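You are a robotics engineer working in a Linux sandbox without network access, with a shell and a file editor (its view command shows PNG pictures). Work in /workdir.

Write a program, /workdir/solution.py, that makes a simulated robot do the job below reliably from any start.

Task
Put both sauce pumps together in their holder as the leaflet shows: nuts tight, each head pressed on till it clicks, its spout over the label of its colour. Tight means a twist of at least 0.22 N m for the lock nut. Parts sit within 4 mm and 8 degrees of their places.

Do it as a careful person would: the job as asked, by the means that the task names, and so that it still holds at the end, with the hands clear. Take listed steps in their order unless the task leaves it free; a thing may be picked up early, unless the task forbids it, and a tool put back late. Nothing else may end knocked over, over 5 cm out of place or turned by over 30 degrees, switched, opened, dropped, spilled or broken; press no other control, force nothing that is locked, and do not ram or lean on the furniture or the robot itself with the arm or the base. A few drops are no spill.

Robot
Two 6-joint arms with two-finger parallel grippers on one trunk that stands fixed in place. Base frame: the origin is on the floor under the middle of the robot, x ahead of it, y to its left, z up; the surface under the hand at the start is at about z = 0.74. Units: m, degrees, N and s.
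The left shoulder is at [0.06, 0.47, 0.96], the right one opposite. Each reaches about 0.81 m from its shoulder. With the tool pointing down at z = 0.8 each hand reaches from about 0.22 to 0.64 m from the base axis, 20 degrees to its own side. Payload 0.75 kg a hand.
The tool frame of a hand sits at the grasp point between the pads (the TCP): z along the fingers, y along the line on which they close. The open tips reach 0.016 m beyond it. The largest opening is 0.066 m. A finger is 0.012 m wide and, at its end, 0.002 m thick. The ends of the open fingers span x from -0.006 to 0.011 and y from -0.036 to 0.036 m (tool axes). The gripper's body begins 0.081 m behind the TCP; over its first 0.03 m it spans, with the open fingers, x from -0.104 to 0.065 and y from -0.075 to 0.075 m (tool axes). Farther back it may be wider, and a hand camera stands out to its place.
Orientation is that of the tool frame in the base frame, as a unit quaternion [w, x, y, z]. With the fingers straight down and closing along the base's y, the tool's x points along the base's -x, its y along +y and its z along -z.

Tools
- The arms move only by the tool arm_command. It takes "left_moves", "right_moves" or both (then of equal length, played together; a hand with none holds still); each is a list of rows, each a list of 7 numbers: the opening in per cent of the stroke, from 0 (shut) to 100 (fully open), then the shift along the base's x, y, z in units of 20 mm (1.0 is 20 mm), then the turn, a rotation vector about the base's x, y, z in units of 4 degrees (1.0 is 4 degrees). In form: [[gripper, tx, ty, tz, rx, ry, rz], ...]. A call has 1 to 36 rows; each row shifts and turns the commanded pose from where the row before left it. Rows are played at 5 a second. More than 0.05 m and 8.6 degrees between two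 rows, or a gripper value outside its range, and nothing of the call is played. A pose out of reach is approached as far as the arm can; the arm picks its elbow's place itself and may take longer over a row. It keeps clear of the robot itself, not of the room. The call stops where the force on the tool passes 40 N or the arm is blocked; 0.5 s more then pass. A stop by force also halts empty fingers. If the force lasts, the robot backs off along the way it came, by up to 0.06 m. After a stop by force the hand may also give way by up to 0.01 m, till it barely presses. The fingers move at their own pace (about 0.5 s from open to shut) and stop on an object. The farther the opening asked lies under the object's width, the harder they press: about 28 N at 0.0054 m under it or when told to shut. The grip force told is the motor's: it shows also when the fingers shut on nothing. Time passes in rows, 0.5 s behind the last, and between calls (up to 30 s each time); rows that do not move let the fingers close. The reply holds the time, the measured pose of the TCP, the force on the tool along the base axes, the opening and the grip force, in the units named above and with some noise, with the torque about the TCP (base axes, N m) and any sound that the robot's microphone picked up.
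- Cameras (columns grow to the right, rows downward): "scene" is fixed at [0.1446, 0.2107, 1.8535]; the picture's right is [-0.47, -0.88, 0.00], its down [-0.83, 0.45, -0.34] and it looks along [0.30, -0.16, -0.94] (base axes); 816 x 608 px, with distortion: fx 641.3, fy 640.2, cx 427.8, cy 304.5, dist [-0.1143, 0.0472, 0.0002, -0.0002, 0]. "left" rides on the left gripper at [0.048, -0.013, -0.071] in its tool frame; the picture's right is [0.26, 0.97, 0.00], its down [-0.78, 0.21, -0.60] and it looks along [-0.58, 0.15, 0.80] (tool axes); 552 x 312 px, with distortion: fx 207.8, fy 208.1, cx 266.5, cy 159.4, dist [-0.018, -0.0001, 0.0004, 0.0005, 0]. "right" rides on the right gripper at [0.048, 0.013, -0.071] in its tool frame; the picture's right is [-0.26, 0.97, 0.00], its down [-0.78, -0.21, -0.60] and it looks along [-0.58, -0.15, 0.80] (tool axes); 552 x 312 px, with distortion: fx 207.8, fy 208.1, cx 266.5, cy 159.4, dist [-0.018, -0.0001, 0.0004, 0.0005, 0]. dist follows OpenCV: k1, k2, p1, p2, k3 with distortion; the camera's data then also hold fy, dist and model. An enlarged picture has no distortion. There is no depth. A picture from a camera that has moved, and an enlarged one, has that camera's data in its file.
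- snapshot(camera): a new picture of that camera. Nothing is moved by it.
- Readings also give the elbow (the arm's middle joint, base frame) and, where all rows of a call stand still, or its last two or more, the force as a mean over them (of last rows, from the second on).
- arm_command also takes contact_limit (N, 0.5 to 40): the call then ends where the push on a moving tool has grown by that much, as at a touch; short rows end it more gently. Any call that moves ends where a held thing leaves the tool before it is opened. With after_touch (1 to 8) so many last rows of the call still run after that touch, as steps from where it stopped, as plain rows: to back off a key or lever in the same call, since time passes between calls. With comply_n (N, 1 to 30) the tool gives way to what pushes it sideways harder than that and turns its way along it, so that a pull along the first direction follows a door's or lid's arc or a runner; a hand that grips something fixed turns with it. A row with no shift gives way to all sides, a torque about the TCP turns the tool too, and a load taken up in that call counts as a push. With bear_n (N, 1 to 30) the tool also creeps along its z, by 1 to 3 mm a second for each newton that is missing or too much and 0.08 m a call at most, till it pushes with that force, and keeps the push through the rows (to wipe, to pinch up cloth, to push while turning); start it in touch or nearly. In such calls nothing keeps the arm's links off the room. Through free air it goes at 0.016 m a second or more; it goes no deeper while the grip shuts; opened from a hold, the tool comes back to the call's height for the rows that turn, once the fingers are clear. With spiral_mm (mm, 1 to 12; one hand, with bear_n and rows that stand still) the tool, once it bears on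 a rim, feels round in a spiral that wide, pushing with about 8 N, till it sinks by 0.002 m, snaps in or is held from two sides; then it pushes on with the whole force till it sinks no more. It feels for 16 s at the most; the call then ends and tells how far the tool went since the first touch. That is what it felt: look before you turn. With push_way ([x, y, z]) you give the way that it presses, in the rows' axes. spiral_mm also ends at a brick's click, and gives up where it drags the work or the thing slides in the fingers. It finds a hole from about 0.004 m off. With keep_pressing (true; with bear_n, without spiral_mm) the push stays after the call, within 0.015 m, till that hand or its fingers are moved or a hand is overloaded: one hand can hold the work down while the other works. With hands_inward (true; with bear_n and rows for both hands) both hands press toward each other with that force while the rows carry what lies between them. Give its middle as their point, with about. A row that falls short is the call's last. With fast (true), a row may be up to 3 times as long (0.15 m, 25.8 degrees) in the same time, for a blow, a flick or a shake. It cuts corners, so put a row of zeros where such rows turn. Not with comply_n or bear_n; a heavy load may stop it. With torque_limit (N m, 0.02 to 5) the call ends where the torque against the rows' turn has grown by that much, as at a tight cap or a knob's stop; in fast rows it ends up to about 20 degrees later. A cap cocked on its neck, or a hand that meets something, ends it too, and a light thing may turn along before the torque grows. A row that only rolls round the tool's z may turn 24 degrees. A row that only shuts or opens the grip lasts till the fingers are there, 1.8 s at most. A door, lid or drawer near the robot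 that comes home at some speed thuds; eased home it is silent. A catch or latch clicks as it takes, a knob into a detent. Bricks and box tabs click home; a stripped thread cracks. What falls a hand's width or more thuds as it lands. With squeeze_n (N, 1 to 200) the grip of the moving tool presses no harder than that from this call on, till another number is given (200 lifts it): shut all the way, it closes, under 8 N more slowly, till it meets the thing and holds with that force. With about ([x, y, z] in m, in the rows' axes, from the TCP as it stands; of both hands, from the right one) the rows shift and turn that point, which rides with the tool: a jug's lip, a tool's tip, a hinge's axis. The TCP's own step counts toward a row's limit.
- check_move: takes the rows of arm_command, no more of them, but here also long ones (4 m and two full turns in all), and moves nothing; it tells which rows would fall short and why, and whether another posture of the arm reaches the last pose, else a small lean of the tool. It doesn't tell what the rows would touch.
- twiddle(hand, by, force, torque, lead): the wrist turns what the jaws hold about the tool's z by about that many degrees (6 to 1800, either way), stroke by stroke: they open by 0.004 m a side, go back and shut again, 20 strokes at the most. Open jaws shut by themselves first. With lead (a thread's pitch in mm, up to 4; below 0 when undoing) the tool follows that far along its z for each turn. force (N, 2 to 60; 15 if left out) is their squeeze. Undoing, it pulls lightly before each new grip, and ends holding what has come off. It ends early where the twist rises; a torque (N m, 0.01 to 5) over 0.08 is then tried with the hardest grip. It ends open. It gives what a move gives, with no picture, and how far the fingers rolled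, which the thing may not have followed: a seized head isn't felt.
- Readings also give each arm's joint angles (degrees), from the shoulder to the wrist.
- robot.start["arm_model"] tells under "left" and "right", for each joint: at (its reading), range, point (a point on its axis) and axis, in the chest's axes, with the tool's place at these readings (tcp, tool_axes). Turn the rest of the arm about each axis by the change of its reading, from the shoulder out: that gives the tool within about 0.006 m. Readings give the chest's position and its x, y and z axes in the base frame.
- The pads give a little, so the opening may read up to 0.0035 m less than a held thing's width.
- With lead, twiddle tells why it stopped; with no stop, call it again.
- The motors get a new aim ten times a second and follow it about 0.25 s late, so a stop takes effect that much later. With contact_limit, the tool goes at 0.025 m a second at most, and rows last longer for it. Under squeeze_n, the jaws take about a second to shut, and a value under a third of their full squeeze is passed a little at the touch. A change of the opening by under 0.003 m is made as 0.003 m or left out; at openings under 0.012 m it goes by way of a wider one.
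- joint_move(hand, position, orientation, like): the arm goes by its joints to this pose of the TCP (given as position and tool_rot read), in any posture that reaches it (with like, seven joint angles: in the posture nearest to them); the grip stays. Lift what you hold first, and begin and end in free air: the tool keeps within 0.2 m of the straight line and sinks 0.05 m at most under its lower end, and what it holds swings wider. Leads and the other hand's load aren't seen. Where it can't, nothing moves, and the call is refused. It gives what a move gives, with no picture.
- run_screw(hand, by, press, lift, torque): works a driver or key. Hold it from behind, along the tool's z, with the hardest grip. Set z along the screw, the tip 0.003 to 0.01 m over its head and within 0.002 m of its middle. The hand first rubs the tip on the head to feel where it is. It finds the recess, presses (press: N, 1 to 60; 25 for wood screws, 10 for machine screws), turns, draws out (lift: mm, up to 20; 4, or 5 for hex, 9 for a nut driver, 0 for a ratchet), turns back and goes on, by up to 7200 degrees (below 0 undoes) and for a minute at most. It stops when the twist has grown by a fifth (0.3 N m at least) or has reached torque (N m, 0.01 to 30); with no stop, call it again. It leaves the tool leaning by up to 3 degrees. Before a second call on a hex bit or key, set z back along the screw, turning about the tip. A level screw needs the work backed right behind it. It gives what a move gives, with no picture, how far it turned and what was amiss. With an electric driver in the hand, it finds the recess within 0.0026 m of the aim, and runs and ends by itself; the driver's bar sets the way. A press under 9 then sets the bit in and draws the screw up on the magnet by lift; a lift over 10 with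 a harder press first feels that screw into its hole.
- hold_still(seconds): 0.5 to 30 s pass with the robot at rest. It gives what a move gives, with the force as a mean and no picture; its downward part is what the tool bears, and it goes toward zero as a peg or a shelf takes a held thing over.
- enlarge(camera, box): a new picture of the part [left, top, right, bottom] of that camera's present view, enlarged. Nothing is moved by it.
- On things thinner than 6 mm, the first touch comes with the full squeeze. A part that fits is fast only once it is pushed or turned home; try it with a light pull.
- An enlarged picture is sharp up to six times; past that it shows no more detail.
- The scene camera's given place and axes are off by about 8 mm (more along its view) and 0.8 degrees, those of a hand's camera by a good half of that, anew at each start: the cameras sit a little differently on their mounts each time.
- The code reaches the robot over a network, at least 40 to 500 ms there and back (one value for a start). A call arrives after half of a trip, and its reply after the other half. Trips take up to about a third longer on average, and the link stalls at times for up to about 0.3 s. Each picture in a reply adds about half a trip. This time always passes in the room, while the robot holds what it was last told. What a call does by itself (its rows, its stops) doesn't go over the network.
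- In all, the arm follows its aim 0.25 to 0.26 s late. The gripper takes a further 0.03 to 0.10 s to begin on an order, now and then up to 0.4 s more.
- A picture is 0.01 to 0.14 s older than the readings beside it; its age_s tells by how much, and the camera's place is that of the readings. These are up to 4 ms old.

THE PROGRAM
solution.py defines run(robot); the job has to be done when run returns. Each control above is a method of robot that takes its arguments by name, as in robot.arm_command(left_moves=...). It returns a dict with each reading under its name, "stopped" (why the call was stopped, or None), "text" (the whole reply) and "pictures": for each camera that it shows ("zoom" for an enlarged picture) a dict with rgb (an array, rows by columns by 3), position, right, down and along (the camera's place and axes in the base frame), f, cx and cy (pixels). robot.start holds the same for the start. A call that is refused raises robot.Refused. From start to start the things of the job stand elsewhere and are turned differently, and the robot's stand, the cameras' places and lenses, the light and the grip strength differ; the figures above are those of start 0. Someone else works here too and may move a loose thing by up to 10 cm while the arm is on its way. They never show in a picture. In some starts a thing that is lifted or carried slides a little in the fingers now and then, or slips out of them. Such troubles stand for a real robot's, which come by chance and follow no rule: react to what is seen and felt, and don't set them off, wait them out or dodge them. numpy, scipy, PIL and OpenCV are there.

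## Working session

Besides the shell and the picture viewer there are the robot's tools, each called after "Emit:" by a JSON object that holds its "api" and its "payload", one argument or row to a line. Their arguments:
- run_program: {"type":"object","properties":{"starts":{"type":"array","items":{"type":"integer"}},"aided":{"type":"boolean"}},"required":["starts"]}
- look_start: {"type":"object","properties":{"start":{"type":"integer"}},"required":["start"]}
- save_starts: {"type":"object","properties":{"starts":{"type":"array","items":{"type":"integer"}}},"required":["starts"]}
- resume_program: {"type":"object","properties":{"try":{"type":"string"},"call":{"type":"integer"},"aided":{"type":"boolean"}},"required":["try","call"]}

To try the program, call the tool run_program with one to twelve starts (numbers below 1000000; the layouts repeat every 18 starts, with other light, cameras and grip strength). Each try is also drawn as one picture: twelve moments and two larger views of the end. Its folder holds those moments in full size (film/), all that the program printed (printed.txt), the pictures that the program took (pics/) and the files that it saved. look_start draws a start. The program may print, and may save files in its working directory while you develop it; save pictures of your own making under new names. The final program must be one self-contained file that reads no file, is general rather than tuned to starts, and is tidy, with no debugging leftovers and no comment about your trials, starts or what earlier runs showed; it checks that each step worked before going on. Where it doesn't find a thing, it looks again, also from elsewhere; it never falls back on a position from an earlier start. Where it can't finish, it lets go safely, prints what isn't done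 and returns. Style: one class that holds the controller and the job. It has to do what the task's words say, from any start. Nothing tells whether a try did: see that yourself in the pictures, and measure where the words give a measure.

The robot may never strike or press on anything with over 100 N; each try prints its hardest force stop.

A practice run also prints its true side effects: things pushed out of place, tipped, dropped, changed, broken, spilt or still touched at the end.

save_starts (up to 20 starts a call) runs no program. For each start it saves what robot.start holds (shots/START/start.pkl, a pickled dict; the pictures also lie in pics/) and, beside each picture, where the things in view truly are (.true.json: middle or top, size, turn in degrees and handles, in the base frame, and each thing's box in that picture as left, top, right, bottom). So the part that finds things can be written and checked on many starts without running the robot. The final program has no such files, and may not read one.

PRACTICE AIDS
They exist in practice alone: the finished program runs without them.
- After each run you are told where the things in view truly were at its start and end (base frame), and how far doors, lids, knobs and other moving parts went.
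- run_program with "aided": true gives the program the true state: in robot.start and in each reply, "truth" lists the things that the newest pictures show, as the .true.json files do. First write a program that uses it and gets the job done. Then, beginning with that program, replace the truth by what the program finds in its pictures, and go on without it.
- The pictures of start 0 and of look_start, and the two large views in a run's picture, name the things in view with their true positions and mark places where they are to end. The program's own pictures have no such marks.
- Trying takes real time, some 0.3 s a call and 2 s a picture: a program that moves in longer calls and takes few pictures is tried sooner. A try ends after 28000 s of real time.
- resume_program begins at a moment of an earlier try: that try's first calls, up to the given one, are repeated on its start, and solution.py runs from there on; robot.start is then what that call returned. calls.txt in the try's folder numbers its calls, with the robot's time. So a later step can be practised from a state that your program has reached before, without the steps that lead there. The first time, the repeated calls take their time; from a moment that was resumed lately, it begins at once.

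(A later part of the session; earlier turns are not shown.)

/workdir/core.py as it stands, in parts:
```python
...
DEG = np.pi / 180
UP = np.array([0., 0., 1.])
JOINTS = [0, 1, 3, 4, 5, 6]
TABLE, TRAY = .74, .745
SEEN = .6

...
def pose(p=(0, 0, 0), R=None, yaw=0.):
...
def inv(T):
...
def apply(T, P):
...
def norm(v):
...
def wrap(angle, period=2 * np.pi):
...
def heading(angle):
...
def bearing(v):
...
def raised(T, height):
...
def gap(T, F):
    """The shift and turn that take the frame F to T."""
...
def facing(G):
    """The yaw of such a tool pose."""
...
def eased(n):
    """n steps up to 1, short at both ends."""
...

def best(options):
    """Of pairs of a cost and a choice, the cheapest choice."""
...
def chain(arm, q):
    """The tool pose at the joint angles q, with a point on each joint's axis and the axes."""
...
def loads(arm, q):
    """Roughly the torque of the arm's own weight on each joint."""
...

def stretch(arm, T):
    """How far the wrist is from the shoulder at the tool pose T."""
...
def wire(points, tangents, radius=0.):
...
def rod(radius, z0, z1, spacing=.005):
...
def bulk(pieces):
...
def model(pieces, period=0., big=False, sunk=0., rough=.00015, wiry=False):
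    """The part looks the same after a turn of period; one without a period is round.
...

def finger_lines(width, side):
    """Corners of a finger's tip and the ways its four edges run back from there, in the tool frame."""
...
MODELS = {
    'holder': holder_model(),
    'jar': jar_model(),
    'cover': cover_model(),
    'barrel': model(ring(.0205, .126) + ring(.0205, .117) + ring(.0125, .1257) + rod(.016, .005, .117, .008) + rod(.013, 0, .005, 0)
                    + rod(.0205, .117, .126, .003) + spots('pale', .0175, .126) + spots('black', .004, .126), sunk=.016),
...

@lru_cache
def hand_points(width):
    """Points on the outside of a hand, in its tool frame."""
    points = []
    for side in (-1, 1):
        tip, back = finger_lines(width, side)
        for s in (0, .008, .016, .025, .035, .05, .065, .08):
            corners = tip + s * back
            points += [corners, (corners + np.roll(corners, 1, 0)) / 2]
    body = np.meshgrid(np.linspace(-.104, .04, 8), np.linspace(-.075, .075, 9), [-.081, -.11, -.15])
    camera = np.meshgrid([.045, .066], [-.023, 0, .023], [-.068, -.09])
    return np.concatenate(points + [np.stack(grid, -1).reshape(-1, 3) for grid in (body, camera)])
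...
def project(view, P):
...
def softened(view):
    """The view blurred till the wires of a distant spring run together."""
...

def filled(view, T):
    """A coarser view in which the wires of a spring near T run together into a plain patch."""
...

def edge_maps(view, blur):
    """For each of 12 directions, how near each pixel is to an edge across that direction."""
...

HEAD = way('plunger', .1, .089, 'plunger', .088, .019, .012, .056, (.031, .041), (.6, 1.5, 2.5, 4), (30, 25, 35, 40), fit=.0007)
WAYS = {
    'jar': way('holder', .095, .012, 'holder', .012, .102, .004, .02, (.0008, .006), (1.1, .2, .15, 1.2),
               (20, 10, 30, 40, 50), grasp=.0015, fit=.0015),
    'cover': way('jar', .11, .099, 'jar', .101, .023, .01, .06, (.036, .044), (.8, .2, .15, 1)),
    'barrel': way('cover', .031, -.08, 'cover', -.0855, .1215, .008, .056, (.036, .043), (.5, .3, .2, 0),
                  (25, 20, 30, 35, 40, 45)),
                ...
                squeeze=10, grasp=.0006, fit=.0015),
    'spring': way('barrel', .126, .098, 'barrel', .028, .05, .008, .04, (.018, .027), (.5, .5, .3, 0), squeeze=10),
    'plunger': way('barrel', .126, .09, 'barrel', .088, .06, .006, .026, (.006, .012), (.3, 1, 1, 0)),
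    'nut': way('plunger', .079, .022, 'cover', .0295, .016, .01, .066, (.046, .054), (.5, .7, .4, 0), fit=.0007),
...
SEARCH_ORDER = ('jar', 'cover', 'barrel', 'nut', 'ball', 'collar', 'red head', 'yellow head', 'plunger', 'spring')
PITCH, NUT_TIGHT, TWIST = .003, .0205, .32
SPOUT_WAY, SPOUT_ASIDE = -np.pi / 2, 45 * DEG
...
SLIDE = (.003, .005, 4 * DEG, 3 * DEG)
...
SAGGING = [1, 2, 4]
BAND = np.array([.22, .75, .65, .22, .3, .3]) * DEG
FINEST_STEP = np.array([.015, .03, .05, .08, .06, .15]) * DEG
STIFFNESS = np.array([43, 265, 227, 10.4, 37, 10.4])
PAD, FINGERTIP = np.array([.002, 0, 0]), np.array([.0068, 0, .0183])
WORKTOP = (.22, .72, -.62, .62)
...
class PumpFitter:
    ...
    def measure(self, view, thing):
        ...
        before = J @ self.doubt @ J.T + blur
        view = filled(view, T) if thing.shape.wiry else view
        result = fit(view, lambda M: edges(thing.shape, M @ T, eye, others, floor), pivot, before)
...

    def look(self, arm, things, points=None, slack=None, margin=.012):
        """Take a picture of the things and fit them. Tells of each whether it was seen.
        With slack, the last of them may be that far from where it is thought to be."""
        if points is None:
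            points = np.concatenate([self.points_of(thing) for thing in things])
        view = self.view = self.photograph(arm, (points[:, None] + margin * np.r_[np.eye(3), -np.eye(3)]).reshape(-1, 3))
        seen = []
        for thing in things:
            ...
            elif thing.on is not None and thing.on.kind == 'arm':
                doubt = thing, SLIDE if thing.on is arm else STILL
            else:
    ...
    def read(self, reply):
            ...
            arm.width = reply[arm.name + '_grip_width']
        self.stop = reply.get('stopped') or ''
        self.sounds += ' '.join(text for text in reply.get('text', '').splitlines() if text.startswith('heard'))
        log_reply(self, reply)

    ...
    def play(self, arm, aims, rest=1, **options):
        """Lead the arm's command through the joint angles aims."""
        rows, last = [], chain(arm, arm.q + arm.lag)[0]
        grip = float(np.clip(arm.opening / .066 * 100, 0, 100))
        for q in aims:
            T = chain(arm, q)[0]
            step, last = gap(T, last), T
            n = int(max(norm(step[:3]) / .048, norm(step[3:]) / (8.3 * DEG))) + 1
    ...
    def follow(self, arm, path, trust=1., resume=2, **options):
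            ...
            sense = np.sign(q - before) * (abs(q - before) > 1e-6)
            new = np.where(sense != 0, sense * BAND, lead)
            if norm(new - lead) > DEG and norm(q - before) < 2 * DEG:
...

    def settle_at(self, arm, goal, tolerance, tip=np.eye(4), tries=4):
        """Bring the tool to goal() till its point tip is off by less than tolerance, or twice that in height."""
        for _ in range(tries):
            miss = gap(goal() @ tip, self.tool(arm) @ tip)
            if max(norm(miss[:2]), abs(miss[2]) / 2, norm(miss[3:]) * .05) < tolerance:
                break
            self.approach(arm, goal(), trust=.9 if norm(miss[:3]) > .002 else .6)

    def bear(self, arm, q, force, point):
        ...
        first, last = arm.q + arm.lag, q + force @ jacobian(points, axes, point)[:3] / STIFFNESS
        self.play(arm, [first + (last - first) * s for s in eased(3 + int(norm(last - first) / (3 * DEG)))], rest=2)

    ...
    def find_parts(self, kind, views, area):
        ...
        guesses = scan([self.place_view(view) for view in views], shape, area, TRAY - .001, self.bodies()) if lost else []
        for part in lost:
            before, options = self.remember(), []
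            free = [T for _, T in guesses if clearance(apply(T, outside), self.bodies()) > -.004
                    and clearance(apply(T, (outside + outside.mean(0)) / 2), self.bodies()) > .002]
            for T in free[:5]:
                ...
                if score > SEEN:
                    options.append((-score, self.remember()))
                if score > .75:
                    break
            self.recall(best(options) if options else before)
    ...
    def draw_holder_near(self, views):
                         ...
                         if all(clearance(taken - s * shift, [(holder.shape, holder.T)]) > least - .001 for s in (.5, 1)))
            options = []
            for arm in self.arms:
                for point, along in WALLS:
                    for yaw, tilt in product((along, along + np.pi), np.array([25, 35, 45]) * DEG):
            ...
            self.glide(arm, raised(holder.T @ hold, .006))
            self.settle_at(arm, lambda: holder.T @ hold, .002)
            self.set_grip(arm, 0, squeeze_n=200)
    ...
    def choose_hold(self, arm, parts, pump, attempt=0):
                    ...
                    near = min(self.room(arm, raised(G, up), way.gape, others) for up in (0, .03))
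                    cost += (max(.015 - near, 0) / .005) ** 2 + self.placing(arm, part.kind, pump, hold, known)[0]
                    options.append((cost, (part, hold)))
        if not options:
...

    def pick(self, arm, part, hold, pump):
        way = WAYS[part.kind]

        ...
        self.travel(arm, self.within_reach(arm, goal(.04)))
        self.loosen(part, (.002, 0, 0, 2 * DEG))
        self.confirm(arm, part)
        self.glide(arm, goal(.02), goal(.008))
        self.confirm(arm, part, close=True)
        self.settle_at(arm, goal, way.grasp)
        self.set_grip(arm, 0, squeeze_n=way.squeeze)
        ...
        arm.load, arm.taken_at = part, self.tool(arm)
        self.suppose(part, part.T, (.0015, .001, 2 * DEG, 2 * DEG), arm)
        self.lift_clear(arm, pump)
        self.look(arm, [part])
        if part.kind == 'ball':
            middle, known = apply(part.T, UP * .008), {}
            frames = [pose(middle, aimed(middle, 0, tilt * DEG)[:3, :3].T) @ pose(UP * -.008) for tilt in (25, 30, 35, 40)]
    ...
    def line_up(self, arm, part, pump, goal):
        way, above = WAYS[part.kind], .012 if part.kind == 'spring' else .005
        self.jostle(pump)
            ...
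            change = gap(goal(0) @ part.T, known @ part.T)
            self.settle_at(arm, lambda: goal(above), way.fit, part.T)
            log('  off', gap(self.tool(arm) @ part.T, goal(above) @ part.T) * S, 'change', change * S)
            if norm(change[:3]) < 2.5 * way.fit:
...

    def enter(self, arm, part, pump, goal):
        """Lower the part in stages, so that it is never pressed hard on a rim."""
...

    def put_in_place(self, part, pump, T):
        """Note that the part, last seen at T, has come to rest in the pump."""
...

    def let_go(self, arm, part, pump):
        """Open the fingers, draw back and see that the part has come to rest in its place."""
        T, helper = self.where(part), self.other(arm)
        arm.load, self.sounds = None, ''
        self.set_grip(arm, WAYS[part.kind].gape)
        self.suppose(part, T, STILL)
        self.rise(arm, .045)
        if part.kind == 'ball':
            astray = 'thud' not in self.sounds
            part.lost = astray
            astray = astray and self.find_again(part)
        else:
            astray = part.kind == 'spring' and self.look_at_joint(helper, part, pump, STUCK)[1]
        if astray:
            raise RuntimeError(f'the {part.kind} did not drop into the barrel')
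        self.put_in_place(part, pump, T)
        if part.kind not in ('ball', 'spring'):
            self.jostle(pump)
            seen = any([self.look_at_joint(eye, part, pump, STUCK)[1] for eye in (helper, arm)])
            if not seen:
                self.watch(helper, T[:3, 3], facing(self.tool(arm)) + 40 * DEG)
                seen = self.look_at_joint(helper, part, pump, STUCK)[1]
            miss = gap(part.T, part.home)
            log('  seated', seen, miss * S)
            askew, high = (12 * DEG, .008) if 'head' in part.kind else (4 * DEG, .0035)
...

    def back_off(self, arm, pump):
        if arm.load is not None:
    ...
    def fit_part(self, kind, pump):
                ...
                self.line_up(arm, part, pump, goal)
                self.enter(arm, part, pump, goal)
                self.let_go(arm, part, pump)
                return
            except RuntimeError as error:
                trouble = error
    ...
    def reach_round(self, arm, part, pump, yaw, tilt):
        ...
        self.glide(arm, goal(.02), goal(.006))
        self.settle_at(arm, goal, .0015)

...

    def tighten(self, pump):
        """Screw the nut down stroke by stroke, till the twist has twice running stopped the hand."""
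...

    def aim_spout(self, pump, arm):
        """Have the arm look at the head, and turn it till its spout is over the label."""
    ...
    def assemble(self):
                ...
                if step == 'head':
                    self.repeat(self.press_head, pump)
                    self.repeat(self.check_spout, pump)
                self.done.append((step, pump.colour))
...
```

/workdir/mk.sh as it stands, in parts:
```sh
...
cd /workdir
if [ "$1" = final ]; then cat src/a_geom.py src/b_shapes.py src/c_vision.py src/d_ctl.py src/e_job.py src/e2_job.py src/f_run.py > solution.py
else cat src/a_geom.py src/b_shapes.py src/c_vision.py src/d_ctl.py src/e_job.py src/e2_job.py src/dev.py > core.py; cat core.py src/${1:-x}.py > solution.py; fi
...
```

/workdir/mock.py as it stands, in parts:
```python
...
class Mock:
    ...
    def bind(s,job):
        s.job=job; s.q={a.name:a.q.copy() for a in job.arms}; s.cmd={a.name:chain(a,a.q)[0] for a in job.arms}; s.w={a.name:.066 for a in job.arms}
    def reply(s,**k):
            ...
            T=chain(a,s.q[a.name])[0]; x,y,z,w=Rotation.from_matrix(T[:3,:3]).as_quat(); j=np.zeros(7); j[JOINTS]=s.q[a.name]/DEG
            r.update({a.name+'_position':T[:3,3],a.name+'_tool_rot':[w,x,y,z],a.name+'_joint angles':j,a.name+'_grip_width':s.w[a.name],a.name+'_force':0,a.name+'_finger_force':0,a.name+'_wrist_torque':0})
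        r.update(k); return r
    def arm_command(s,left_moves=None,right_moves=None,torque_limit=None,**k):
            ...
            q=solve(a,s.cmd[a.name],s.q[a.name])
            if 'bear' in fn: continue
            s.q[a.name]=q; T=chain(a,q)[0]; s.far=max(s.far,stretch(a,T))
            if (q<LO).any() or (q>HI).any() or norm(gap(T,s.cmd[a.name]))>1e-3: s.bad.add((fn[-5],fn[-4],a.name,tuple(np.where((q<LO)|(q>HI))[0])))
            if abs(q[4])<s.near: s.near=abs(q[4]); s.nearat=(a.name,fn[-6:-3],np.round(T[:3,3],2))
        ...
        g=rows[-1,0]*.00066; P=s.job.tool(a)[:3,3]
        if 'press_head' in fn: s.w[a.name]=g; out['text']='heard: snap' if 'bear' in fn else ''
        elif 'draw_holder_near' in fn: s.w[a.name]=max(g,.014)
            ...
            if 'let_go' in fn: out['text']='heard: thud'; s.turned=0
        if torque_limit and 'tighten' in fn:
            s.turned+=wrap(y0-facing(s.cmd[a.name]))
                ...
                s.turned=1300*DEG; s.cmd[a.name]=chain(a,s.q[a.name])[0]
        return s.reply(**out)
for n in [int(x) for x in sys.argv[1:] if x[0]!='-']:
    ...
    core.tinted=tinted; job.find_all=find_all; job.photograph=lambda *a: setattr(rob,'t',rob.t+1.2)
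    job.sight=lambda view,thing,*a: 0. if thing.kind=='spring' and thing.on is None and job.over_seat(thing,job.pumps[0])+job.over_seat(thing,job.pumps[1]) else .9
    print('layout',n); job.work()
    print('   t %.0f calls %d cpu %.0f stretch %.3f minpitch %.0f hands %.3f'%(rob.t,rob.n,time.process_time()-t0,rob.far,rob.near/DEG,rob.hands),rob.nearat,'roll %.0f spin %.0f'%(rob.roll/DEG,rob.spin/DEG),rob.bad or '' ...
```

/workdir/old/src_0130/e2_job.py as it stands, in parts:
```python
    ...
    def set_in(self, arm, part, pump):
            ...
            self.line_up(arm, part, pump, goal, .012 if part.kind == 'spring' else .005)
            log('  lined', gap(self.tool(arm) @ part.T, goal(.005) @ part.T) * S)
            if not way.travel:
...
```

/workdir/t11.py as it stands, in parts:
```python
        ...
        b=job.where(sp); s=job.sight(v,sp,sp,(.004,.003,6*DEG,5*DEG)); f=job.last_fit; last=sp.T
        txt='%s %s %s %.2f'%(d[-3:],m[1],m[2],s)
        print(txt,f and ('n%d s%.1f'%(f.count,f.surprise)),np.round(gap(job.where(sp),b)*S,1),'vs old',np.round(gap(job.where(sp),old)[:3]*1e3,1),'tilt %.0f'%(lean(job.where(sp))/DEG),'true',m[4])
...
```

```bash
cd /workdir
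python3 - <<'E'
import re
def sub(f,a,b,n=1):
    s=open(f).read(); assert s.count(a)>=1,(f,a); assert n!=1 or s.count(a)==1,(f,a,s.count(a)); open(f,'w').write(s.replace(a,b))
A,B,C,D,E1,E2=['src/'+x+'.py' for x in('a_geom','b_shapes','c_vision','d_ctl','e_job','e2_job')]
# command model
sub(A,'''def stretch(arm, T):''','''def command(arm, q):
    """The pose to ask for so that the arm, drooping under its weight, gets to the joint angles q."""
    return chain(arm, q - DROOP * loads(arm, q) / STIFFNESS)[0]


def friction(arm, q):
    """By how much the command has to lead each joint before it moves."""
    return (np.array([.19, .47, .37, .2, .3, .24]) + .051 * abs(loads(arm, q)) * (np.arange(6) == 1)) * DEG


def stretch(arm, T):''')
sub(A,"JOINTS = [0, 1, 3, 4, 5, 6]\n","JOINTS = [0, 1, 3, 4, 5, 6]\nSTIFFNESS, DROOP = np.array([43, 265, 255, 10.4, 37, 10.4]), .57\n")
sub(D,"BAND = np.array([.22, .75, .65, .22, .3, .3]) * DEG\n","")
sub(D,"STIFFNESS = np.array([43, 265, 227, 10.4, 37, 10.4])\n","")
sub(D,"rows, last = [], chain(arm, arm.q + arm.lag)[0]","rows, last = [], command(arm, arm.q + arm.lag)")
sub(D,"            T = chain(arm, q)[0]\n            step, last","            T = command(arm, q)\n            step, last")
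sub(D,"sense * BAND, lead)","sense * friction(arm, q), lead)")
# spring
sub(B,'''def finger_lines(width, side):''','''@lru_cache
def spring_model(phase, turns):
    """The lowest turns of a spring as seen from near by, its wire beginning at the bearing phase."""
    def point(t):
        return .01115 * heading(phase + 2 * np.pi * t) + UP * np.clip(.0075 * t - .00375, .0009, .0591)[:, None]
    t = (np.arange(12 * turns) + .5) / 12
    pieces = wire(point(t), point(t + .01) - point(t), .00085) + bulk(rod(.012, 0, .06, 0))
    return model(pieces + MODELS['spring'].spots, rough=.0002)


def finger_lines(width, side):''')
s=open(C).read(); i=s.index('def filled(view, T):'); j=s.index('def edge_maps'); open(C,'w').write(s[:i]+s[j:])
sub(D,"view = filled(view, T) if thing.shape.wiry else view","view = softened(view) if thing.shape.wiry else view")
sub(D,'''        if points is None:
            points = np.concatenate([self.points_of(thing) for thing in things])
        view = self.view = self.photograph(arm, (points[:, None] + margin * np.r_[np.eye(3), -np.eye(3)]).reshape(-1, 3))
''','''        if points is None:
            points = np.concatenate([self.points_of(thing) for thing in things])
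        view = self.view = self.photograph(arm, widened(points, .012))
''')
sub(D,"def look(self, arm, things, points=None, slack=None, margin=.012):","def look(self, arm, things, points=None, slack=None):")
sub(A,'''def best(options):''','''def widened(points, margin):
    return (points[:, None] + margin * np.r_[np.eye(3), -np.eye(3)]).reshape(-1, 3)


def best(options):''')
sub(D,"doubt = thing, SLIDE if thing.on is arm else STILL","doubt = thing, SLIDE if thing.on is arm or thing.kind == 'spring' else STILL")
sub(E2,'''    def pick(self, arm, part, hold, pump):''','''    def find_coils(self, arm, spring):
        """From near by a spring shows its wire. Find where that begins."""
        view, options = self.photograph(arm, widened(self.points_of(spring), .012)), []
        for phase in np.arange(16) * np.pi / 8:
            spring.shape = spring_model(phase, 9)
            result = self.measure(view, spring)
            options.append((-result.merit if result else 0, phase))
        log('      coils', np.array([o[0] for o in options]))
        spring.phase = best(options)
        spring.shape = spring_model(spring.phase, 9)

    def pick(self, arm, part, hold, pump):''')
sub(E2,'''        self.loosen(part, (.002, 0, 0, 2 * DEG))
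        self.confirm(arm, part)
''','''        self.loosen(part, (.002, 0, 0, 2 * DEG))
        if part.kind == 'spring':
            self.find_coils(arm, part)
        self.confirm(arm, part)
''')
sub(E2,'''        self.suppose(part, part.T, (.0015, .001, 2 * DEG, 2 * DEG), arm)
''','''        self.suppose(part, part.T, (.0015, .001, 2 * DEG, 2 * DEG), arm)
        if part.kind == 'spring':
            part.shape = spring_model(part.phase, 4)
            self.loosen(part, (.0015, 0, 2 * DEG, 0))
''')
sub(E1,'''        for part in lost:
            before, options = self.remember(), []
''','''        for part in lost:
            part.shape = shape
            before, options = self.remember(), []
''')
sub(E1,'''                    options.append((-score, self.remember()))
                if score > .75:
                    break''','''                    options.append((-score - .15 * sure, self.remember()))
                if score > .75 and sure:
                    break''')
# holds
sub(E2,'''                    cost += (max(.015 - near, 0) / .005) ** 2 + self.placing(arm, part.kind, pump, hold, known)[0]
                    options.append((cost, (part, hold)))''','''                    cost += (max(.015 - near, 0) / .005) ** 2 + self.placing(arm, part.kind, pump, hold, known)[0]
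                    options += [(cost, (part, hold))] * bool(near > .002)''')
sub(E2,'''            options = []
            for arm in self.arms:
                for point, along in WALLS:''','''            if norm(shift) < .01:
                return
            options = []
            for arm in self.arms:
                for point, along in WALLS:''')
# settle, enter
sub(D,'''    def settle_at(self, arm, goal, tolerance, tip=np.eye(4), tries=4):
        """Bring the tool to goal() till its point tip is off by less than tolerance, or twice that in height."""
        for _ in range(tries):
            miss = gap(goal() @ tip, self.tool(arm) @ tip)
            if max(norm(miss[:2]), abs(miss[2]) / 2, norm(miss[3:]) * .05) < tolerance:
                break
            self.approach(arm, goal(), trust=.9 if norm(miss[:3]) > .002 else .6)
''','''    def settle_at(self, arm, goal, across, up, tip=np.eye(4)):
        """Bring the tool to goal() till its point tip is off by less than so much across and up."""
        for tries in range(7):
            miss = gap(goal() @ tip, self.tool(arm) @ tip)
            if max(norm(miss[:2]) / across, abs(miss[2]) / up, norm(miss[3:]) / DEG) < 1 + .15 * max(tries - 3, 0):
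                break
            self.approach(arm, goal(), trust=max(.8 - .2 * tries, .4))
''')
sub(E2,"self.settle_at(arm, lambda: holder.T @ hold, .002)","self.settle_at(arm, lambda: holder.T @ hold, .002, .004)")
sub(E2,"self.settle_at(arm, goal, way.grasp)","self.settle_at(arm, goal, way.grasp, 2 * way.grasp)")
sub(E2,"self.settle_at(arm, goal, .0015)","self.settle_at(arm, goal, .0012, .0025)")
sub(E2,"self.settle_at(arm, lambda: goal(above), way.fit, part.T)","self.settle_at(arm, lambda: goal(.005), way.fit, .0025, part.T)")
sub(E2,"way, above = WAYS[part.kind], .012 if part.kind == 'spring' else .005","way = WAYS[part.kind]")
sub(E2,"goal(above) @ part.T","goal(.005) @ part.T")
s=open(E2).read(); i=s.index('    def enter(self'); j=s.index('    def put_in_place')
s=s[:i]+'''    def offset(self, part, pump):
        """How far the part is aside of its way into the pump, and how deep it is in."""
        T = self.where(part)
        depth = gap(self.seat(part.kind, pump), T)[2]
        return norm(gap(self.seat(part.kind, pump, -depth), T)[:2]), depth

    def enter(self, arm, part, pump, goal):
        """Lower the part in stages, so that it is never pressed hard on a rim."""
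        way, soft = WAYS[part.kind], part.kind == 'spring'
        stages = sorted({min(depth, way.travel) for depth in ((.005, .014, 1) if soft else (.009, .025, 1))} - {0})
        for depth in stages:
            if depth == stages[0]:
                self.rise(arm, self.offset(part, pump)[1] - depth, pace=.015, trust=0)
            else:
                self.glide(arm, goal(-depth), pace=.015, trust=0)
            if depth < .02:
                self.loosen(part, (.0007, .001, 1 * DEG, .5 * DEG))
                self.look_at_joint(self.other(arm), part, pump)
            elif self.offset(part, pump)[1] < depth - .006:
                arm.lag = arm.lag / 2
                self.glide(arm, goal(-depth), pace=.015, trust=0)
            aside, reached = self.offset(part, pump)
            log('  enter %.0f' % (1000 * depth), gap(self.where(part), self.seat(part.kind, pump)) * S, self.reply[arm.name + '_force'])
            if reached < max(depth - .012, .001 if soft else .002) or soft and depth < .02 and aside > .0028:
                raise RuntimeError(f'the {part.kind} caught on the {way.guide}')

    def press_on(self, arm, head, pump, goal):
        """Push the held head straight down on its stem, harder and harder, till it clicks."""
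        self.sounds, trim = '', np.zeros(6)

        def upright():
            return self.joints_for(arm, goal(-self.offset(head, pump)[1]), arm.q)
        for force in PRESSES:
            self.bear(arm, upright() + trim, -force * UP, apply(self.where(head), UP * HEAD.height))
            trim = trim + .8 * (upright() - arm.q)
            clicked = 'snap' in self.sounds or 'click' in self.sounds
            log('   press', force, self.reply[arm.name + '_force'], self.reply[arm.name + '_wrist_torque'], gap(self.tool(arm), goal(0)) * S, trim / DEG, arm.width)
            if clicked or self.stop or self.offset(head, pump)[0] > .007:
                break
        self.bear(arm, upright(), np.zeros(3), self.tool(arm)[:3, 3])
        self.loosen(head, (.001, .002, 2 * DEG, 1 * DEG))
        self.jostle(pump)
        seen = self.look_at_joint(self.other(arm), head, pump)[1]
        log('  pressed', clicked, seen, np.array(self.offset(head, pump)) * 1000)
        if not (clicked or seen and self.offset(head, pump)[1] > HEAD.mouth - HEAD.rest - .002):
            raise RuntimeError(f'the {head.kind} did not click')

'''+s[j:]
i=s.index('    def let_go(self'); j=s.index('    def back_off')
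s=s[:i]+'''    def let_go(self, arm, part, pump):
        """Open the fingers, draw back and see that the part has come to rest in its place."""
        T, helper = self.where(part), self.other(arm)
        arm.load = None
        self.set_grip(arm, WAYS[part.kind].gape)
        self.suppose(part, T, STILL)
        self.rise(arm, .045)
        if part.kind in ('ball', 'spring'):
            if self.look_at_joint(helper, part, pump, STUCK)[1] and tinted([self.view], part.shape.spots, part.T)[0] > .25:
                raise RuntimeError(f'the {part.kind} did not drop into the barrel')
        self.put_in_place(part, pump, T)
        if part.kind not in ('ball', 'spring') and 'head' not in part.kind:
            self.jostle(pump)
            seen = any([self.look_at_joint(eye, part, pump, STUCK)[1] for eye in (helper, arm)])
            if not seen:
                self.watch(helper, T[:3, 3], facing(self.tool(arm)) + 40 * DEG)
                seen = self.look_at_joint(helper, part, pump, STUCK)[1]
            miss = gap(part.T, part.home)
            log('  seated', seen, miss * S)
            if not seen or norm(miss[:2]) > .005 or abs(miss[2]) > .0035 or norm(miss[3:5]) > 4 * DEG:
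                self.take_back(part, pump, not seen)
                raise RuntimeError(f'the {part.kind} did not come to rest in its place')

'''+s[j:]
s=s.replace('''                self.enter(arm, part, pump, goal)
''','''                self.enter(arm, part, pump, goal)
                if 'head' in kind:
                    self.press_on(arm, part, pump, goal)
''')
i=s.index('    def tighten(self'); j=s.index('    def aim_spout')
s=s[:i]+'''    def screw(self, arm, nut, yaw, tilt, pace):
        """Turn the gripped nut till the hand is at that yaw, and note how far that has sunk it."""
        turned = -self.swing(arm, nut, yaw, tilt, .001, pace, trust=0)
        nut.home = pose(UP * max(nut.T[2, 3] - PITCH * turned / (2 * np.pi), NUT_SEAT))
        nut.T = raised(nut.T, nut.home[2, 3] - nut.T[2, 3])
        return turned

    def twist_home(self, arm, nut, last, tilt):
        """Turn the gripped nut in short steps toward the yaw last. Tells whether it has borne the twist."""
        twists = [0., 0.]
        while wrap(facing(self.tool(arm)) - last) > 0 and not self.stop:
            turned = self.screw(arm, nut, facing(self.tool(arm)) - 8 * DEG, tilt, 8 * DEG)
            twists.append(self.twist[arm.name])
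            log('   twist', '%.1f' % (turned / DEG), self.reply[arm.name + '_wrist_torque'], self.reply[arm.name + '_force'], arm.lag / DEG, arm.width, truth_of(self, nut))
            if min(twists[-2:]) > TWIST:
                return True
            if sum(twist > TWIST / 2 for twist in twists) > 5 or len(twists) > 20:
                break
        return False

    def tighten(self, pump):
        """Run the nut down in long, light strokes, then twist it home with the full grip."""
        nut, gape = pump.parts['nut'], WAYS['nut'].gape
        arm, tilt, yaws = best((yaws[0] - yaws[-1] + tilt - .4 * (arm is self.right), (arm, tilt, yaws))
                               for arm, tilt, yaws in self.turning_ranges(nut, pump))
        log('  tighten', arm.name, tilt / DEG, yaws[0] / DEG, yaws[-1] / DEG)
        self.reach_round(arm, nut, pump, yaws[-1], tilt)
        for stroke in range(5 + int(1400 * DEG / max(yaws[-1] - yaws[0], 20 * DEG))):
            free = (nut.T[2, 3] - NUT_SEAT) / PITCH * 2 * np.pi - 20 * DEG
            final, tight = free < 20 * DEG, False
            first = (yaws[-1] + 2 * yaws[len(yaws) // 2]) / 3 if final else yaws[-1]
            self.swing(arm, nut, first, tilt, trust=.5)
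            if final:
                self.settle_at(arm, lambda: self.grasp_in_place(nut, first, tilt), .001, .002)
                self.set_grip(arm, 0, squeeze_n=200)
                tight = self.twist_home(arm, nut, yaws[0], tilt)
                self.bear(arm, arm.q, np.zeros(3), nut.T[:3, 3])
            else:
                self.set_grip(arm, .048)
                turned = self.screw(arm, nut, max(yaws[0], first - free), tilt, 8 * DEG)
                log('   stroke', stroke, '%.0f of %.0f' % (turned / DEG, free / DEG), arm.width, self.reply[arm.name + '_wrist_torque'], truth_of(self, nut))
            self.set_grip(arm, gape)
            if stroke % 3 == 2 or free < 250 * DEG:
                self.jostle(pump)
                self.look(arm, [pump.parts['cover'], nut], slack=STUCK)
            if tight and nut.T[2, 3] < NUT_SEAT + .002:
                nut.home = pose(UP * NUT_SEAT)
                self.rise(arm, .08)
                return
        raise RuntimeError('the nut would not come tight')

'''+s[j:]
s=s.replace('''                    self.repeat(self.press_head, pump)
''','')
open(E2,'w').write(s)
sub(D,"PITCH, NUT_TIGHT, TWIST = .003, .0205, .32","PITCH, NUT_SEAT, TWIST = .003, .0205, .34\nPRESSES = (4, 8, 12, 15, 18, 21, 24, 26.5, 29, 31, 33, 35)")
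sub(D,"HEAD = way('plunger', .1, .089, 'plunger', .088,","HEAD = way('plunger', .1, .092, 'plunger', .0905,")
sub(D,"(.5, .5, .3, 0), squeeze=10),","(.5, .5, .3, 0),\n                  squeeze=6, grasp=.0008, fit=.0007),")
sub(D,"        self.stop = reply.get('stopped') or ''\n","        self.stop = reply.get('stopped') or ''\n        self.twist = {arm.name: reply[arm.name + '_wrist_torque'][2] for arm in self.arms}\n")
sub(D,"PAD, FINGERTIP = np.array([.002, 0, 0]), np.array([.0068, 0, .0183])","PAD = np.array([.002, 0, 0])")
sub(D,"eased(3 + int(norm(last - first) / (3 * DEG)))","eased(4 + int(norm(last - first) / (3 * DEG)))")
s=open('mock.py').read()
s=s.replace("a.name+'_wrist_torque':0}","a.name+'_wrist_torque':[0,0,.5*(s.turned>1085*DEG)]}")
s=s.replace("if 'press_head' in fn: s.w[a.name]=g; out['text']='heard: snap' if 'bear' in fn else ''","if 'press_on' in fn: out['text']='heard: snap'")
i=s.index("        if torque_limit and"); j=s.index("        return s.reply(**out)")
s=s[:i]+"        if 'screw' in fn: s.turned+=wrap(y0-facing(s.cmd[a.name]))\n"+s[j:]
s=s.replace("s.cmd={a.name:chain(a,a.q)[0]","s.cmd={a.name:command(a,a.q)").replace("            if 'bear' in fn: continue\n","            if 'bear' in fn: continue\n            far=norm(gap(chain(a,q)[0],s.cmd[a.name])); q=q+DROOP*loads(a,q+DROOP*loads(a,q)/STIFFNESS)/STIFFNESS\n").replace("norm(gap(T,s.cmd[a.name]))>1e-3","far>1e-3")
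s=s.replace("0. if thing.kind=='spring' and","0. if thing.kind in('spring','ball') and").replace("    print('layout',n)","    job.measure=lambda *a: None\n    print('layout',n)")
open('mock.py','w').write(s)
E
./mk.sh && python3 mock.py 0 1 5 2>&1 | tail -30
```

```text
layout 0
     tighten left 25.0 -104.25834646425909 5.741653535740909
     tighten right 25.0 -2.7778058534724313 107.22219414652756
     turn head right 40.0 108.02550545450381 8.025505454503824
     turn head left 29.999999999999996 -107.34272891102542 -7.229687810705874
Both pumps are put together.
   t 1496 calls 415 cpu 19 stretch 0.598 minpitch 17 hands 0.155 ('left', ['pick', 'settle_at', 'approach'], array([0.36, 0.26, 0.77])) roll 87 spin 148 
layout 1
   drag [-120.  -16.    0.] right [-41.69  54.    91.63] least 0.012 0.17326932164110898
   dragged [-120.  -16.   -0.] [-120.  -16.    0.] [-120.  -16.    0.    0.    0.    0.]
     tighten left 25.0 -101.49973573193638 8.500264268063617
     tighten right 25.0 2.331411075207741 112.33141107520774
     turn head left 25.0 8.500264268063617 -51.499735186128014
     turn head left 25.0 -112.28534097689074 -12.285336386213793
   push back [105.27 -32.18   0.  ] left -20.461088632894743
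   push back [14.73 48.18  0.  ] right -8.740882110714871
Both pumps are put together.
   t 1606 calls 458 cpu 21 stretch 0.598 minpitch 17 hands 0.196 ('left', ['pick', 'settle_at', 'approach'], array([0.4 , 0.34, 0.77])) roll 88 spin 150 
layout 5
     tighten left 25.0 -98.23442609556587 11.765573904434133
     tighten right 25.0 -9.50729278772783 100.49270721227218
     turn head left 25.0 -58.23442609556587 -98.23442609556587
     turn head left 25.0 11.765573904434133 -28.34753460151016
Both pumps are put together.
   t 1491 calls 412 cpu 19 stretch 0.598 minpitch 18 hands 0.155 ('right', ['pick', 'settle_at', 'approach'], array([ 0.31, -0.26,  0.76])) roll 80 spin 146 
```

```bash
cd /workdir && cat > t12.py <<'E'
from core import *
import re,glob
ims=[]
for d in sorted(glob.glob('runs/027_start*')):
    for l in open(d+'/log.txt'):
        m=re.match(r'\s+look (\d+) (.) spring .* y(-?\d+) t(\d+) z(0.\d+)',l)
        if not m: continue
        job,v=shot(d+'/o/%03d.pkl'%int(m[1])); R=job.right
        if R.load is not None or m[2]!='r': continue
        sp=min([t for t in job.things if t.kind=='spring'],key=lambda t:norm(job.where(t)[:3,3]-job.tool(job.right)[:3,3]))
        job.loosen(sp,(.0025,.0004,.2*DEG,0)); t0=time.time(); res=[]
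        for k in range(16):
            sp.shape=spring_model(k*np.pi/8,9); res.append(job.measure(v,sp))
        me=np.array([r.merit if r else 0 for r in res]); k=me.argmax()
        print(d[-3:],m[1],'h %.0f'%((job.tool(R)[2,3]-.795)*1e3),'true',m[3],'best %.0f'%wrap(k*22.5+bearing(sp.T[:,0])/DEG,360),' '.join('%2.0f'%(100*x) for x in me),res[k] and np.round(res[k].step[:3]*1e3,1),'%.1fs'%(time.time()-t0))
E
python3 t12.py
```

```text
180 375 h 42 true -90 best -68 69 71 71 68 68 67 66 67 66 71 70 71 73 74 73 67 [ 0.6  1.  -1. ] 0.5s
180 377 h 13 true -90 best -68 71 69 66 68 69 64 59 58 63 67 66 66 70 72 68 67 [ 1.3  1.7 -1.2] 0.4s
180 400 h 54 true -90 best -90 71 66 69 69 69 66 68 60 66 62 64 66 71 69 68 70 [ 0.8  0.5 -2.6] 0.4s
180 402 h 18 true -90 best -45 70 62 69 66 66 63 63 58 60 62 63 66 71 65 71 64 [ 2.3  0.9 -1.5] 0.4s
181 309 h 50 true -90 best 68 65 70 67 70 67 68 67 66 64 63 66 68 69 70 66 68 [-0.4 -0.5  0.5] 0.5s
181 311 h 14 true -90 best -67 66 63 61 61 58 55 59 57 62 63 66 67 70 70 68 69 [-0.   0.5 -0.2] 0.5s
181 355 h 57 true -90 best -67 68 64 64 65 63 60 58 63 62 62 66 66 64 69 65 66 [ 0.1 -0.3  0.2] 0.5s
181 357 h 17 true -90 best -45 60 59 61 58 55 46 57 56 56 60 62 64 63 61 64 63 [-0.  -0.   0.6] 0.4s
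188 282 h 44 true -90 best -90 63 61 49 57 58 54 56 52 59 62 58 61 67 65 59 61 [ 0.8  0.7 -0.6] 0.4s
188 284 h 12 true -90 best 112 56 63 62 56 59 63 59 58 57 58 49 53 56 54 55 55 [1.9 1.6 0.1] 0.4s
193 252 h 49 true -90 best -22 63 67 64 65 60 63 61 55 62 66 66 68 66 68 65 69 [ 1.3  1.1 -0.6] 0.5s
193 254 h 14 true -90 best -22 59 60 61 60 53 59 59 59 52 54 53 56 56 57 61 63 [ 1.8  1.4 -2.3] 0.4s
193 287 h 58 true -90 best -68 63 67 65 62 62 61 55 61 59 67 64 61 66 68 67 63 [ 1.1  0.5 -1.1] 0.5s
193 289 h 14 true -90 best 90 59 58 59 55 61 58 59 55 60 55 55 52 55 58 58 53 [1.8 0.4 0.4] 0.4s
194 305 h 44 true -90 best -68 68 70 65 65 66 65 64 62 67 71 65 70 70 72 69 66 [ 0.6  0.5 -0.7] 0.4s
194 307 h 14 true -90 best -68 69 69 64 62 63 63 61 57 68 72 69 68 71 77 69 67 [ 0.7  0.8 -0.2] 0.4s
194 331 h 57 true -90 best -90 75 73 68 64 67 69 66 66 67 68 73 62 77 73 72 67 [ 0.5  0.3 -0.8] 0.5s
194 333 h 16 true -90 best -90 71 67 65 62 68 60 62 64 66 66 68 68 73 68 67 69 [-0.1 -0.1 -0.1] 0.4s
197 277 h 48 true -91 best -67 69 74 68 70 70 71 65 64 66 72 70 71 72 76 67 73 [ 1.6  2.6 -1.9] 0.4s
197 279 h 15 true -91 best -90 65 60 61 58 59 54 54 61 59 61 63 67 68 65 66 66 [ 4.4  6.2 -2. ] 0.5s
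197 361 h 43 true -91 best 22 67 72 68 65 64 67 65 66 64 71 68 67 69 71 69 70 [ 2.3  1.7 -0.5] 0.5s
197 363 h 20 true -91 best -90 66 64 67 66 61 61 56 57 65 64 65 66 69 65 69 69 [ 1.4  1.  -0.6] 0.4s
```

```bash
cd /workdir && cat > t13.py <<'E'
from core import *
ims=[]
for d,n in(('180',375),('180',377),('194',331),('194',333),('193',252),('193',289)):
    job,v=shot('runs/027_start'+d+'/o/%03d.pkl'%n); R=job.right
    sp=min([t for t in job.things if t.kind=='spring'],key=lambda t:norm(job.where(t)[:3,3]-job.tool(job.right)[:3,3]))
    job.loosen(sp,(.0025,.0004,.2*DEG,0)); sp.shape=spring_model(-np.pi/2-bearing(sp.T[:,0]),9); s=job.sight(v,sp)
    T=job.where(sp); c=project(job.place_view(v),apply(T,UP*.03)); h=v.f*.036/norm(v.T[:3,3]-apply(T,UP*.03)); k=200/h
    M=np.array([[-k,0,130+k*c[0]],[0,-k,200+k*c[1]]]); im=cv2.warpAffine(v.rgb,M,(260,400),flags=cv2.INTER_CUBIC); im2=im.copy()
    for p in project(v,apply(T,sp.shape.wires[:,:3]))@M[:,:2].T+M[:,2]: cv2.circle(im2,tuple(np.round(p).astype(int)),1,(255,0,0),-1)
    cv2.putText(im2,'%s %d %.2f k%.1f'%(d,n,s,k),(2,12),0,.45,(255,255,0)); ims.append(np.vstack([im,im2]))
cv2.imwrite('v/a.png',np.hstack(ims)[:,:,::-1])
E
python3 t13.py
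```

```text
(no output)
```

View /workdir/v/a.png

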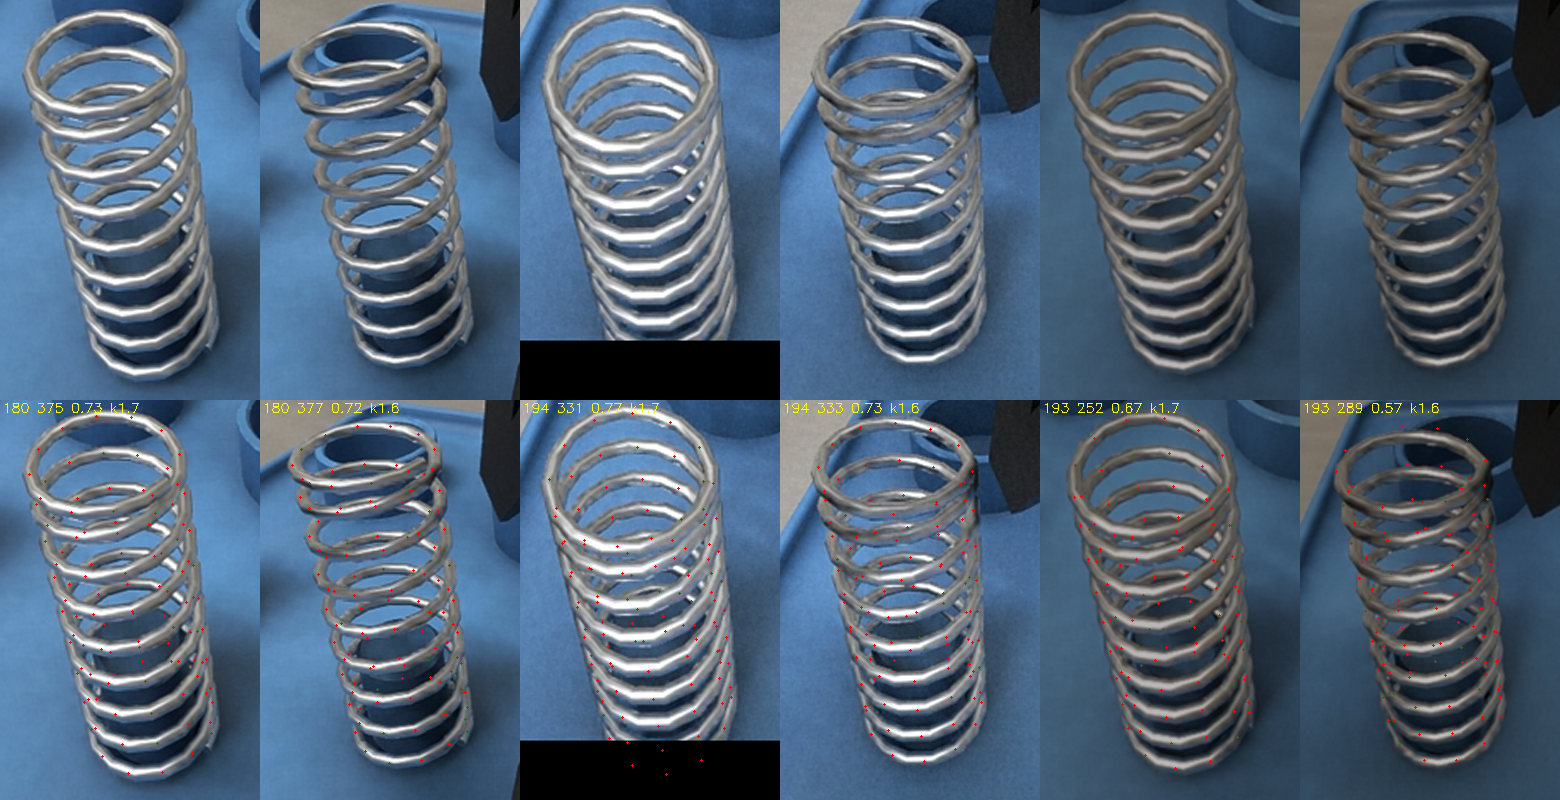

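```bash
cd /workdir && cat > t14.py <<'E'
from core import *
import re,glob
def helix(phase,turns,R=.01115,r=.00085,pitch=.0075,z0=.00375,low=.0009,high=.0591,n=12,peg=None):
    def point(t): return R*heading(phase+2*np.pi*t)+UP*np.clip(pitch*t-z0,low,high)[:,None]
    t=(np.arange(int(n*turns))+.5)/n
    return model(wire(point(t),point(t+.01)-point(t),r)+(rod(*peg,0) if peg else []),rough=.0002)
V=[]
for d in sorted(glob.glob('runs/027_start*')):
    for l in open(d+'/log.txt'):
        m=re.match(r'\s+look (\d+) (.) spring .* y(-?\d+) t(\d+) z(0.\d+)',l)
        if not m: continue
        job,v=shot(d+'/o/%03d.pkl'%int(m[1])); R=job.right
        if R.load is not None or m[2]!='r': continue
        sp=min([t for t in job.things if t.kind=='spring'],key=lambda t:norm(job.where(t)[:3,3]-job.tool(job.right)[:3,3]))
        job.loosen(sp,(.002,.002,.3*DEG,0)); V.append((job,v,sp,int(m[3])*DEG-bearing(sp.T[:,0])))
def ev(dphase=0,turns=9,**k):
    out=[]
    for job,v,sp,ph in V:
        sp.shape=helix(ph+dphase,turns,**k); r=job.measure(v,sp); out.append(r.support if r else 0)
    return np.array(out)
if __name__=='__main__':
  p=dict(R=.011,r=.001,pitch=.0075,z0=.00375,low=.001,high=.059); st=dict(R=.0002,r=.00015,pitch=.0002,z0=.001,low=.0004,high=.0004)
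  b=ev(**p).mean(); print('old',ev().mean(),'start',b)
  for it in range(2):
    for k in st:
        for sg in(1,-1):
            while True:
                q={**p,k:p[k]+sg*st[k]/(1+it)}; e=ev(**q).mean()
                if e>b: p,b=q,e
                else: break
    print(b,{k:round(x*1e3,2) for k,x in p.items()})
  print('peg',ev(peg=(.009,0,.025),**p).mean()); print([round(ev(dphase=a*DEG,**p).mean(),3) for a in range(-180,180,30)])
E
time python3 t14.py
```

```text
old 0.6912566561061361 start 0.6877144590357566
0.6920995769717366 {'R': 11.2, 'r': 1.0, 'pitch': 7.5, 'z0': 3.75, 'low': 1.0, 'high': 59.0}
0.7092820727917349 {'R': 11.2, 'r': 0.93, 'pitch': 7.5, 'z0': 3.75, 'low': 0.2, 'high': 59.0}
peg 0.7406226155892874
[np.float64(0.653), np.float64(0.656), np.float64(0.65), np.float64(0.661), np.float64(0.673), np.float64(0.692), np.float64(0.709), np.float64(0.697), np.float64(0.689), np.float64(0.69), np.float64(0.677), np.float64(0.665)]
real	0m27.471s
user	0m27.264s
sys	0m0.262s
```

```bash
cd /workdir && cat > t15.py <<'E'
from core import *
import re,glob
src=open('t14.py').read(); exec(src[src.index('def helix'):src.index('V=[]')])
ims=[]
for d in sorted(glob.glob('runs/027_start*')):
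    cnt=0
    for l in open(d+'/log.txt'):
        m=re.match(r'\s+look (\d+) (.) spring .* y(-?\d+) t(\d+) z(0.\d+)',l)
        if not m: continue
        job,v=shot(d+'/o/%03d.pkl'%int(m[1])); R=job.right
        if R.load is None:
            sp=min([t for t in job.things if t.kind=='spring'],key=lambda t:norm(job.where(t)[:3,3]-job.tool(job.right)[:3,3]))
            tray=pose(job.where(sp)[:3,3],yaw=int(m[3])*DEG); cnt=0; continue
        cnt+=1
        if cnt not in(2,3): continue
        sp=R.load; out=[]; sp.T=inv(R.taken_at)@tray; job.loosen(sp,(.002,.0015,3*DEG,0),0.); mem=job.remember()
        for a in(0,90,180,270):
            job.recall(mem); sp.shape=helix(a*DEG,4,R=.0111,r=.00095,low=.0006); b=job.where(sp); r=job.measure(v,sp)
            if r is None: out.append('none'); continue
            s=job.sight(v,sp); g=R.side*0+inv(pose(yaw=facing(job.tool(R))))[:3,:3]@gap(job.where(sp),b)[:3]*1e3
            out.append('%.2f [%4.1f %4.1f %4.1f]'%(r.support,*g))
            if a==0:
                T=job.where(sp); c=project(job.place_view(v),apply(T,UP*.018)); h=v.f*.032/norm(v.T[:3,3]-T[:3,3]); k=140/h
                M=np.array([[-k,0,95+k*c[0]],[0,-k,140+k*c[1]]]); im=cv2.warpAffine(v.rgb,M,(190,280),flags=cv2.INTER_CUBIC)
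                for p in project(v,apply(T,sp.shape.wires[:,:3]))@M[:,:2].T+M[:,2]: cv2.circle(im,tuple(np.round(p).astype(int)),1,(255,0,0),-1)
                cv2.putText(im,'%s %s %s'%(d[-3:],m[1],m[2]),(2,12),0,.45,(255,255,0)); ims.append(im)
        print(d[-3:],m[1],m[2],'t'+m[4],' | '.join(out))
c=8; ims+=[ims[0]*0]*(-len(ims)%c)
cv2.imwrite('v/a.png',np.vstack([np.hstack(ims[i:i+c]) for i in range(0,len(ims),c)])[:,:,::-1])
E
python3 t15.py
```

```text
180 386 r t4 0.89 [-0.2 -0.0 -1.1] | 0.89 [ 0.3 -0.1  0.3] | 0.87 [ 1.2 -0.2  1.5] | 0.88 [ 1.5 -0.1  3.0]
180 387 l t4 0.86 [-2.9 -0.6  0.4] | 0.82 [-2.8 -1.0  2.0] | 0.77 [-2.1 -1.4  3.4] | 0.78 [-1.6  0.8 -0.5]
180 410 r t12 0.84 [-1.3  0.4 -0.6] | 0.86 [-0.6  0.4  0.5] | 0.85 [ 0.5 -0.2  1.4] | 0.86 [ 1.2  0.3  2.6]
180 411 l t12 0.83 [-2.9 -0.4 -0.2] | 0.79 [-2.4 -0.9  1.3] | 0.79 [-2.2 -1.8  2.8] | 0.81 [-1.7 -2.3  4.2]
181 319 r t6 0.88 [-1.0  0.0  0.3] | 0.85 [-0.5 -0.3  1.7] | 0.80 [ 0.4 -0.4  3.1] | 0.84 [-0.4 -0.2 -1.3]
181 320 l t6 0.77 [-3.7 -1.0  1.4] | 0.73 [-3.7 -1.9  2.8] | 0.69 [-3.5 -0.1 -1.8] | 0.75 [-3.6 -1.7 -0.3]
181 366 r t5 0.79 [-1.5 -0.4 -0.1] | 0.78 [-0.8 -0.6  0.7] | 0.73 [ 0.8 -0.4  2.3] | 0.78 [-2.0  0.0 -0.1]
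181 367 l t5 0.78 [-1.0 -2.0  2.3] | 0.74 [-0.8 -2.5  3.5] | 0.67 [-0.8 -0.3  0.1] | 0.69 [-1.2 -1.8  1.2]
188 293 r t7 0.78 [-1.9 -1.1 -2.3] | 0.74 [-1.1 -0.7 -0.7] | 0.72 [-0.2 -1.3  0.0] | 0.75 [ 0.1 -1.3  1.5]
188 294 l t7 0.85 [-2.0 -1.6  0.8] | 0.81 [-0.9 -1.2  1.9] | 0.80 [-0.9 -1.6  2.9] | 0.76 [-1.6 -1.3 -0.3]
193 262 r t8 0.78 [-1.1 -0.8 -2.0] | 0.79 [-0.4 -0.7 -0.9] | 0.76 [ 0.4 -0.9  0.2] | 0.77 [ 1.1 -0.8  1.4]
193 263 l t8 0.65 [-0.2 -0.8 -3.2] | 0.63 [-0.3  0.2 -1.4] | 0.64 [ 0.4 -0.8 -0.1] | 0.65 [ 0.4 -1.8  1.4]
193 297 r t10 0.78 [-1.5 -1.3 -1.6] | 0.82 [-0.8 -1.3 -0.8] | 0.79 [ 0.6 -1.5  0.0] | 0.80 [ 0.9 -1.3  1.2]
193 298 l t10 0.63 [-0.9  0.3 -1.0] | 0.66 [-1.3  0.5 -0.0] | 0.62 [-0.7 -0.9  1.2] | 0.63 [-0.6 -1.5  2.7]
194 315 r t6 0.89 [-2.0 -1.5 -0.0] | 0.84 [-1.5 -1.0  1.4] | 0.82 [-0.4 -1.7  2.0] | 0.84 [-2.5 -1.3 -1.1]
194 316 l t6 0.87 [-2.7 -1.5  3.4] | 0.85 [-2.6 -2.0  4.4] | 0.78 [-3.2 -1.1  1.2] | 0.78 [-2.9 -1.6  2.2]
194 341 r t5 0.81 [-0.8 -0.4  0.1] | 0.83 [-0.7 -0.3  0.8] | 0.85 [ 1.7 -0.2  1.3] | 0.84 [-2.1 -0.6 -0.2]
194 342 l t5 0.79 [-4.8  1.5 -0.8] | 0.76 [-4.4  0.8  0.2] | 0.72 [-4.2  0.6  1.2] | 0.73 [-4.0 -0.2  2.3]
197 288 r t3 0.86 [ 4.5  0.0  0.3] | 0.84 [ 4.8  0.0  2.0] | 0.84 [ 5.4  0.0  3.4] | 0.80 [ 4.3 -0.0 -1.2]
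197 289 l t3 0.84 [ 5.1 -2.1  2.2] | 0.79 [ 5.3 -2.2  3.8] | 0.77 [ 4.7 -0.6 -0.6] | 0.79 [ 4.9 -1.4  0.8]
197 373 r t7 0.79 [-0.4  0.0 -0.1] | 0.80 [ 0.4  0.3 -1.0] | 0.77 [ 0.9  0.2 -0.0] | 0.79 [-0.9 -0.4 -1.3]
197 374 l t7 0.83 [-2.3 -0.1 -0.8] | 0.82 [-2.3 -0.8  0.8] | 0.79 [-1.9 -1.7  2.2] | 0.79 [-1.6 -2.0  3.8]
```

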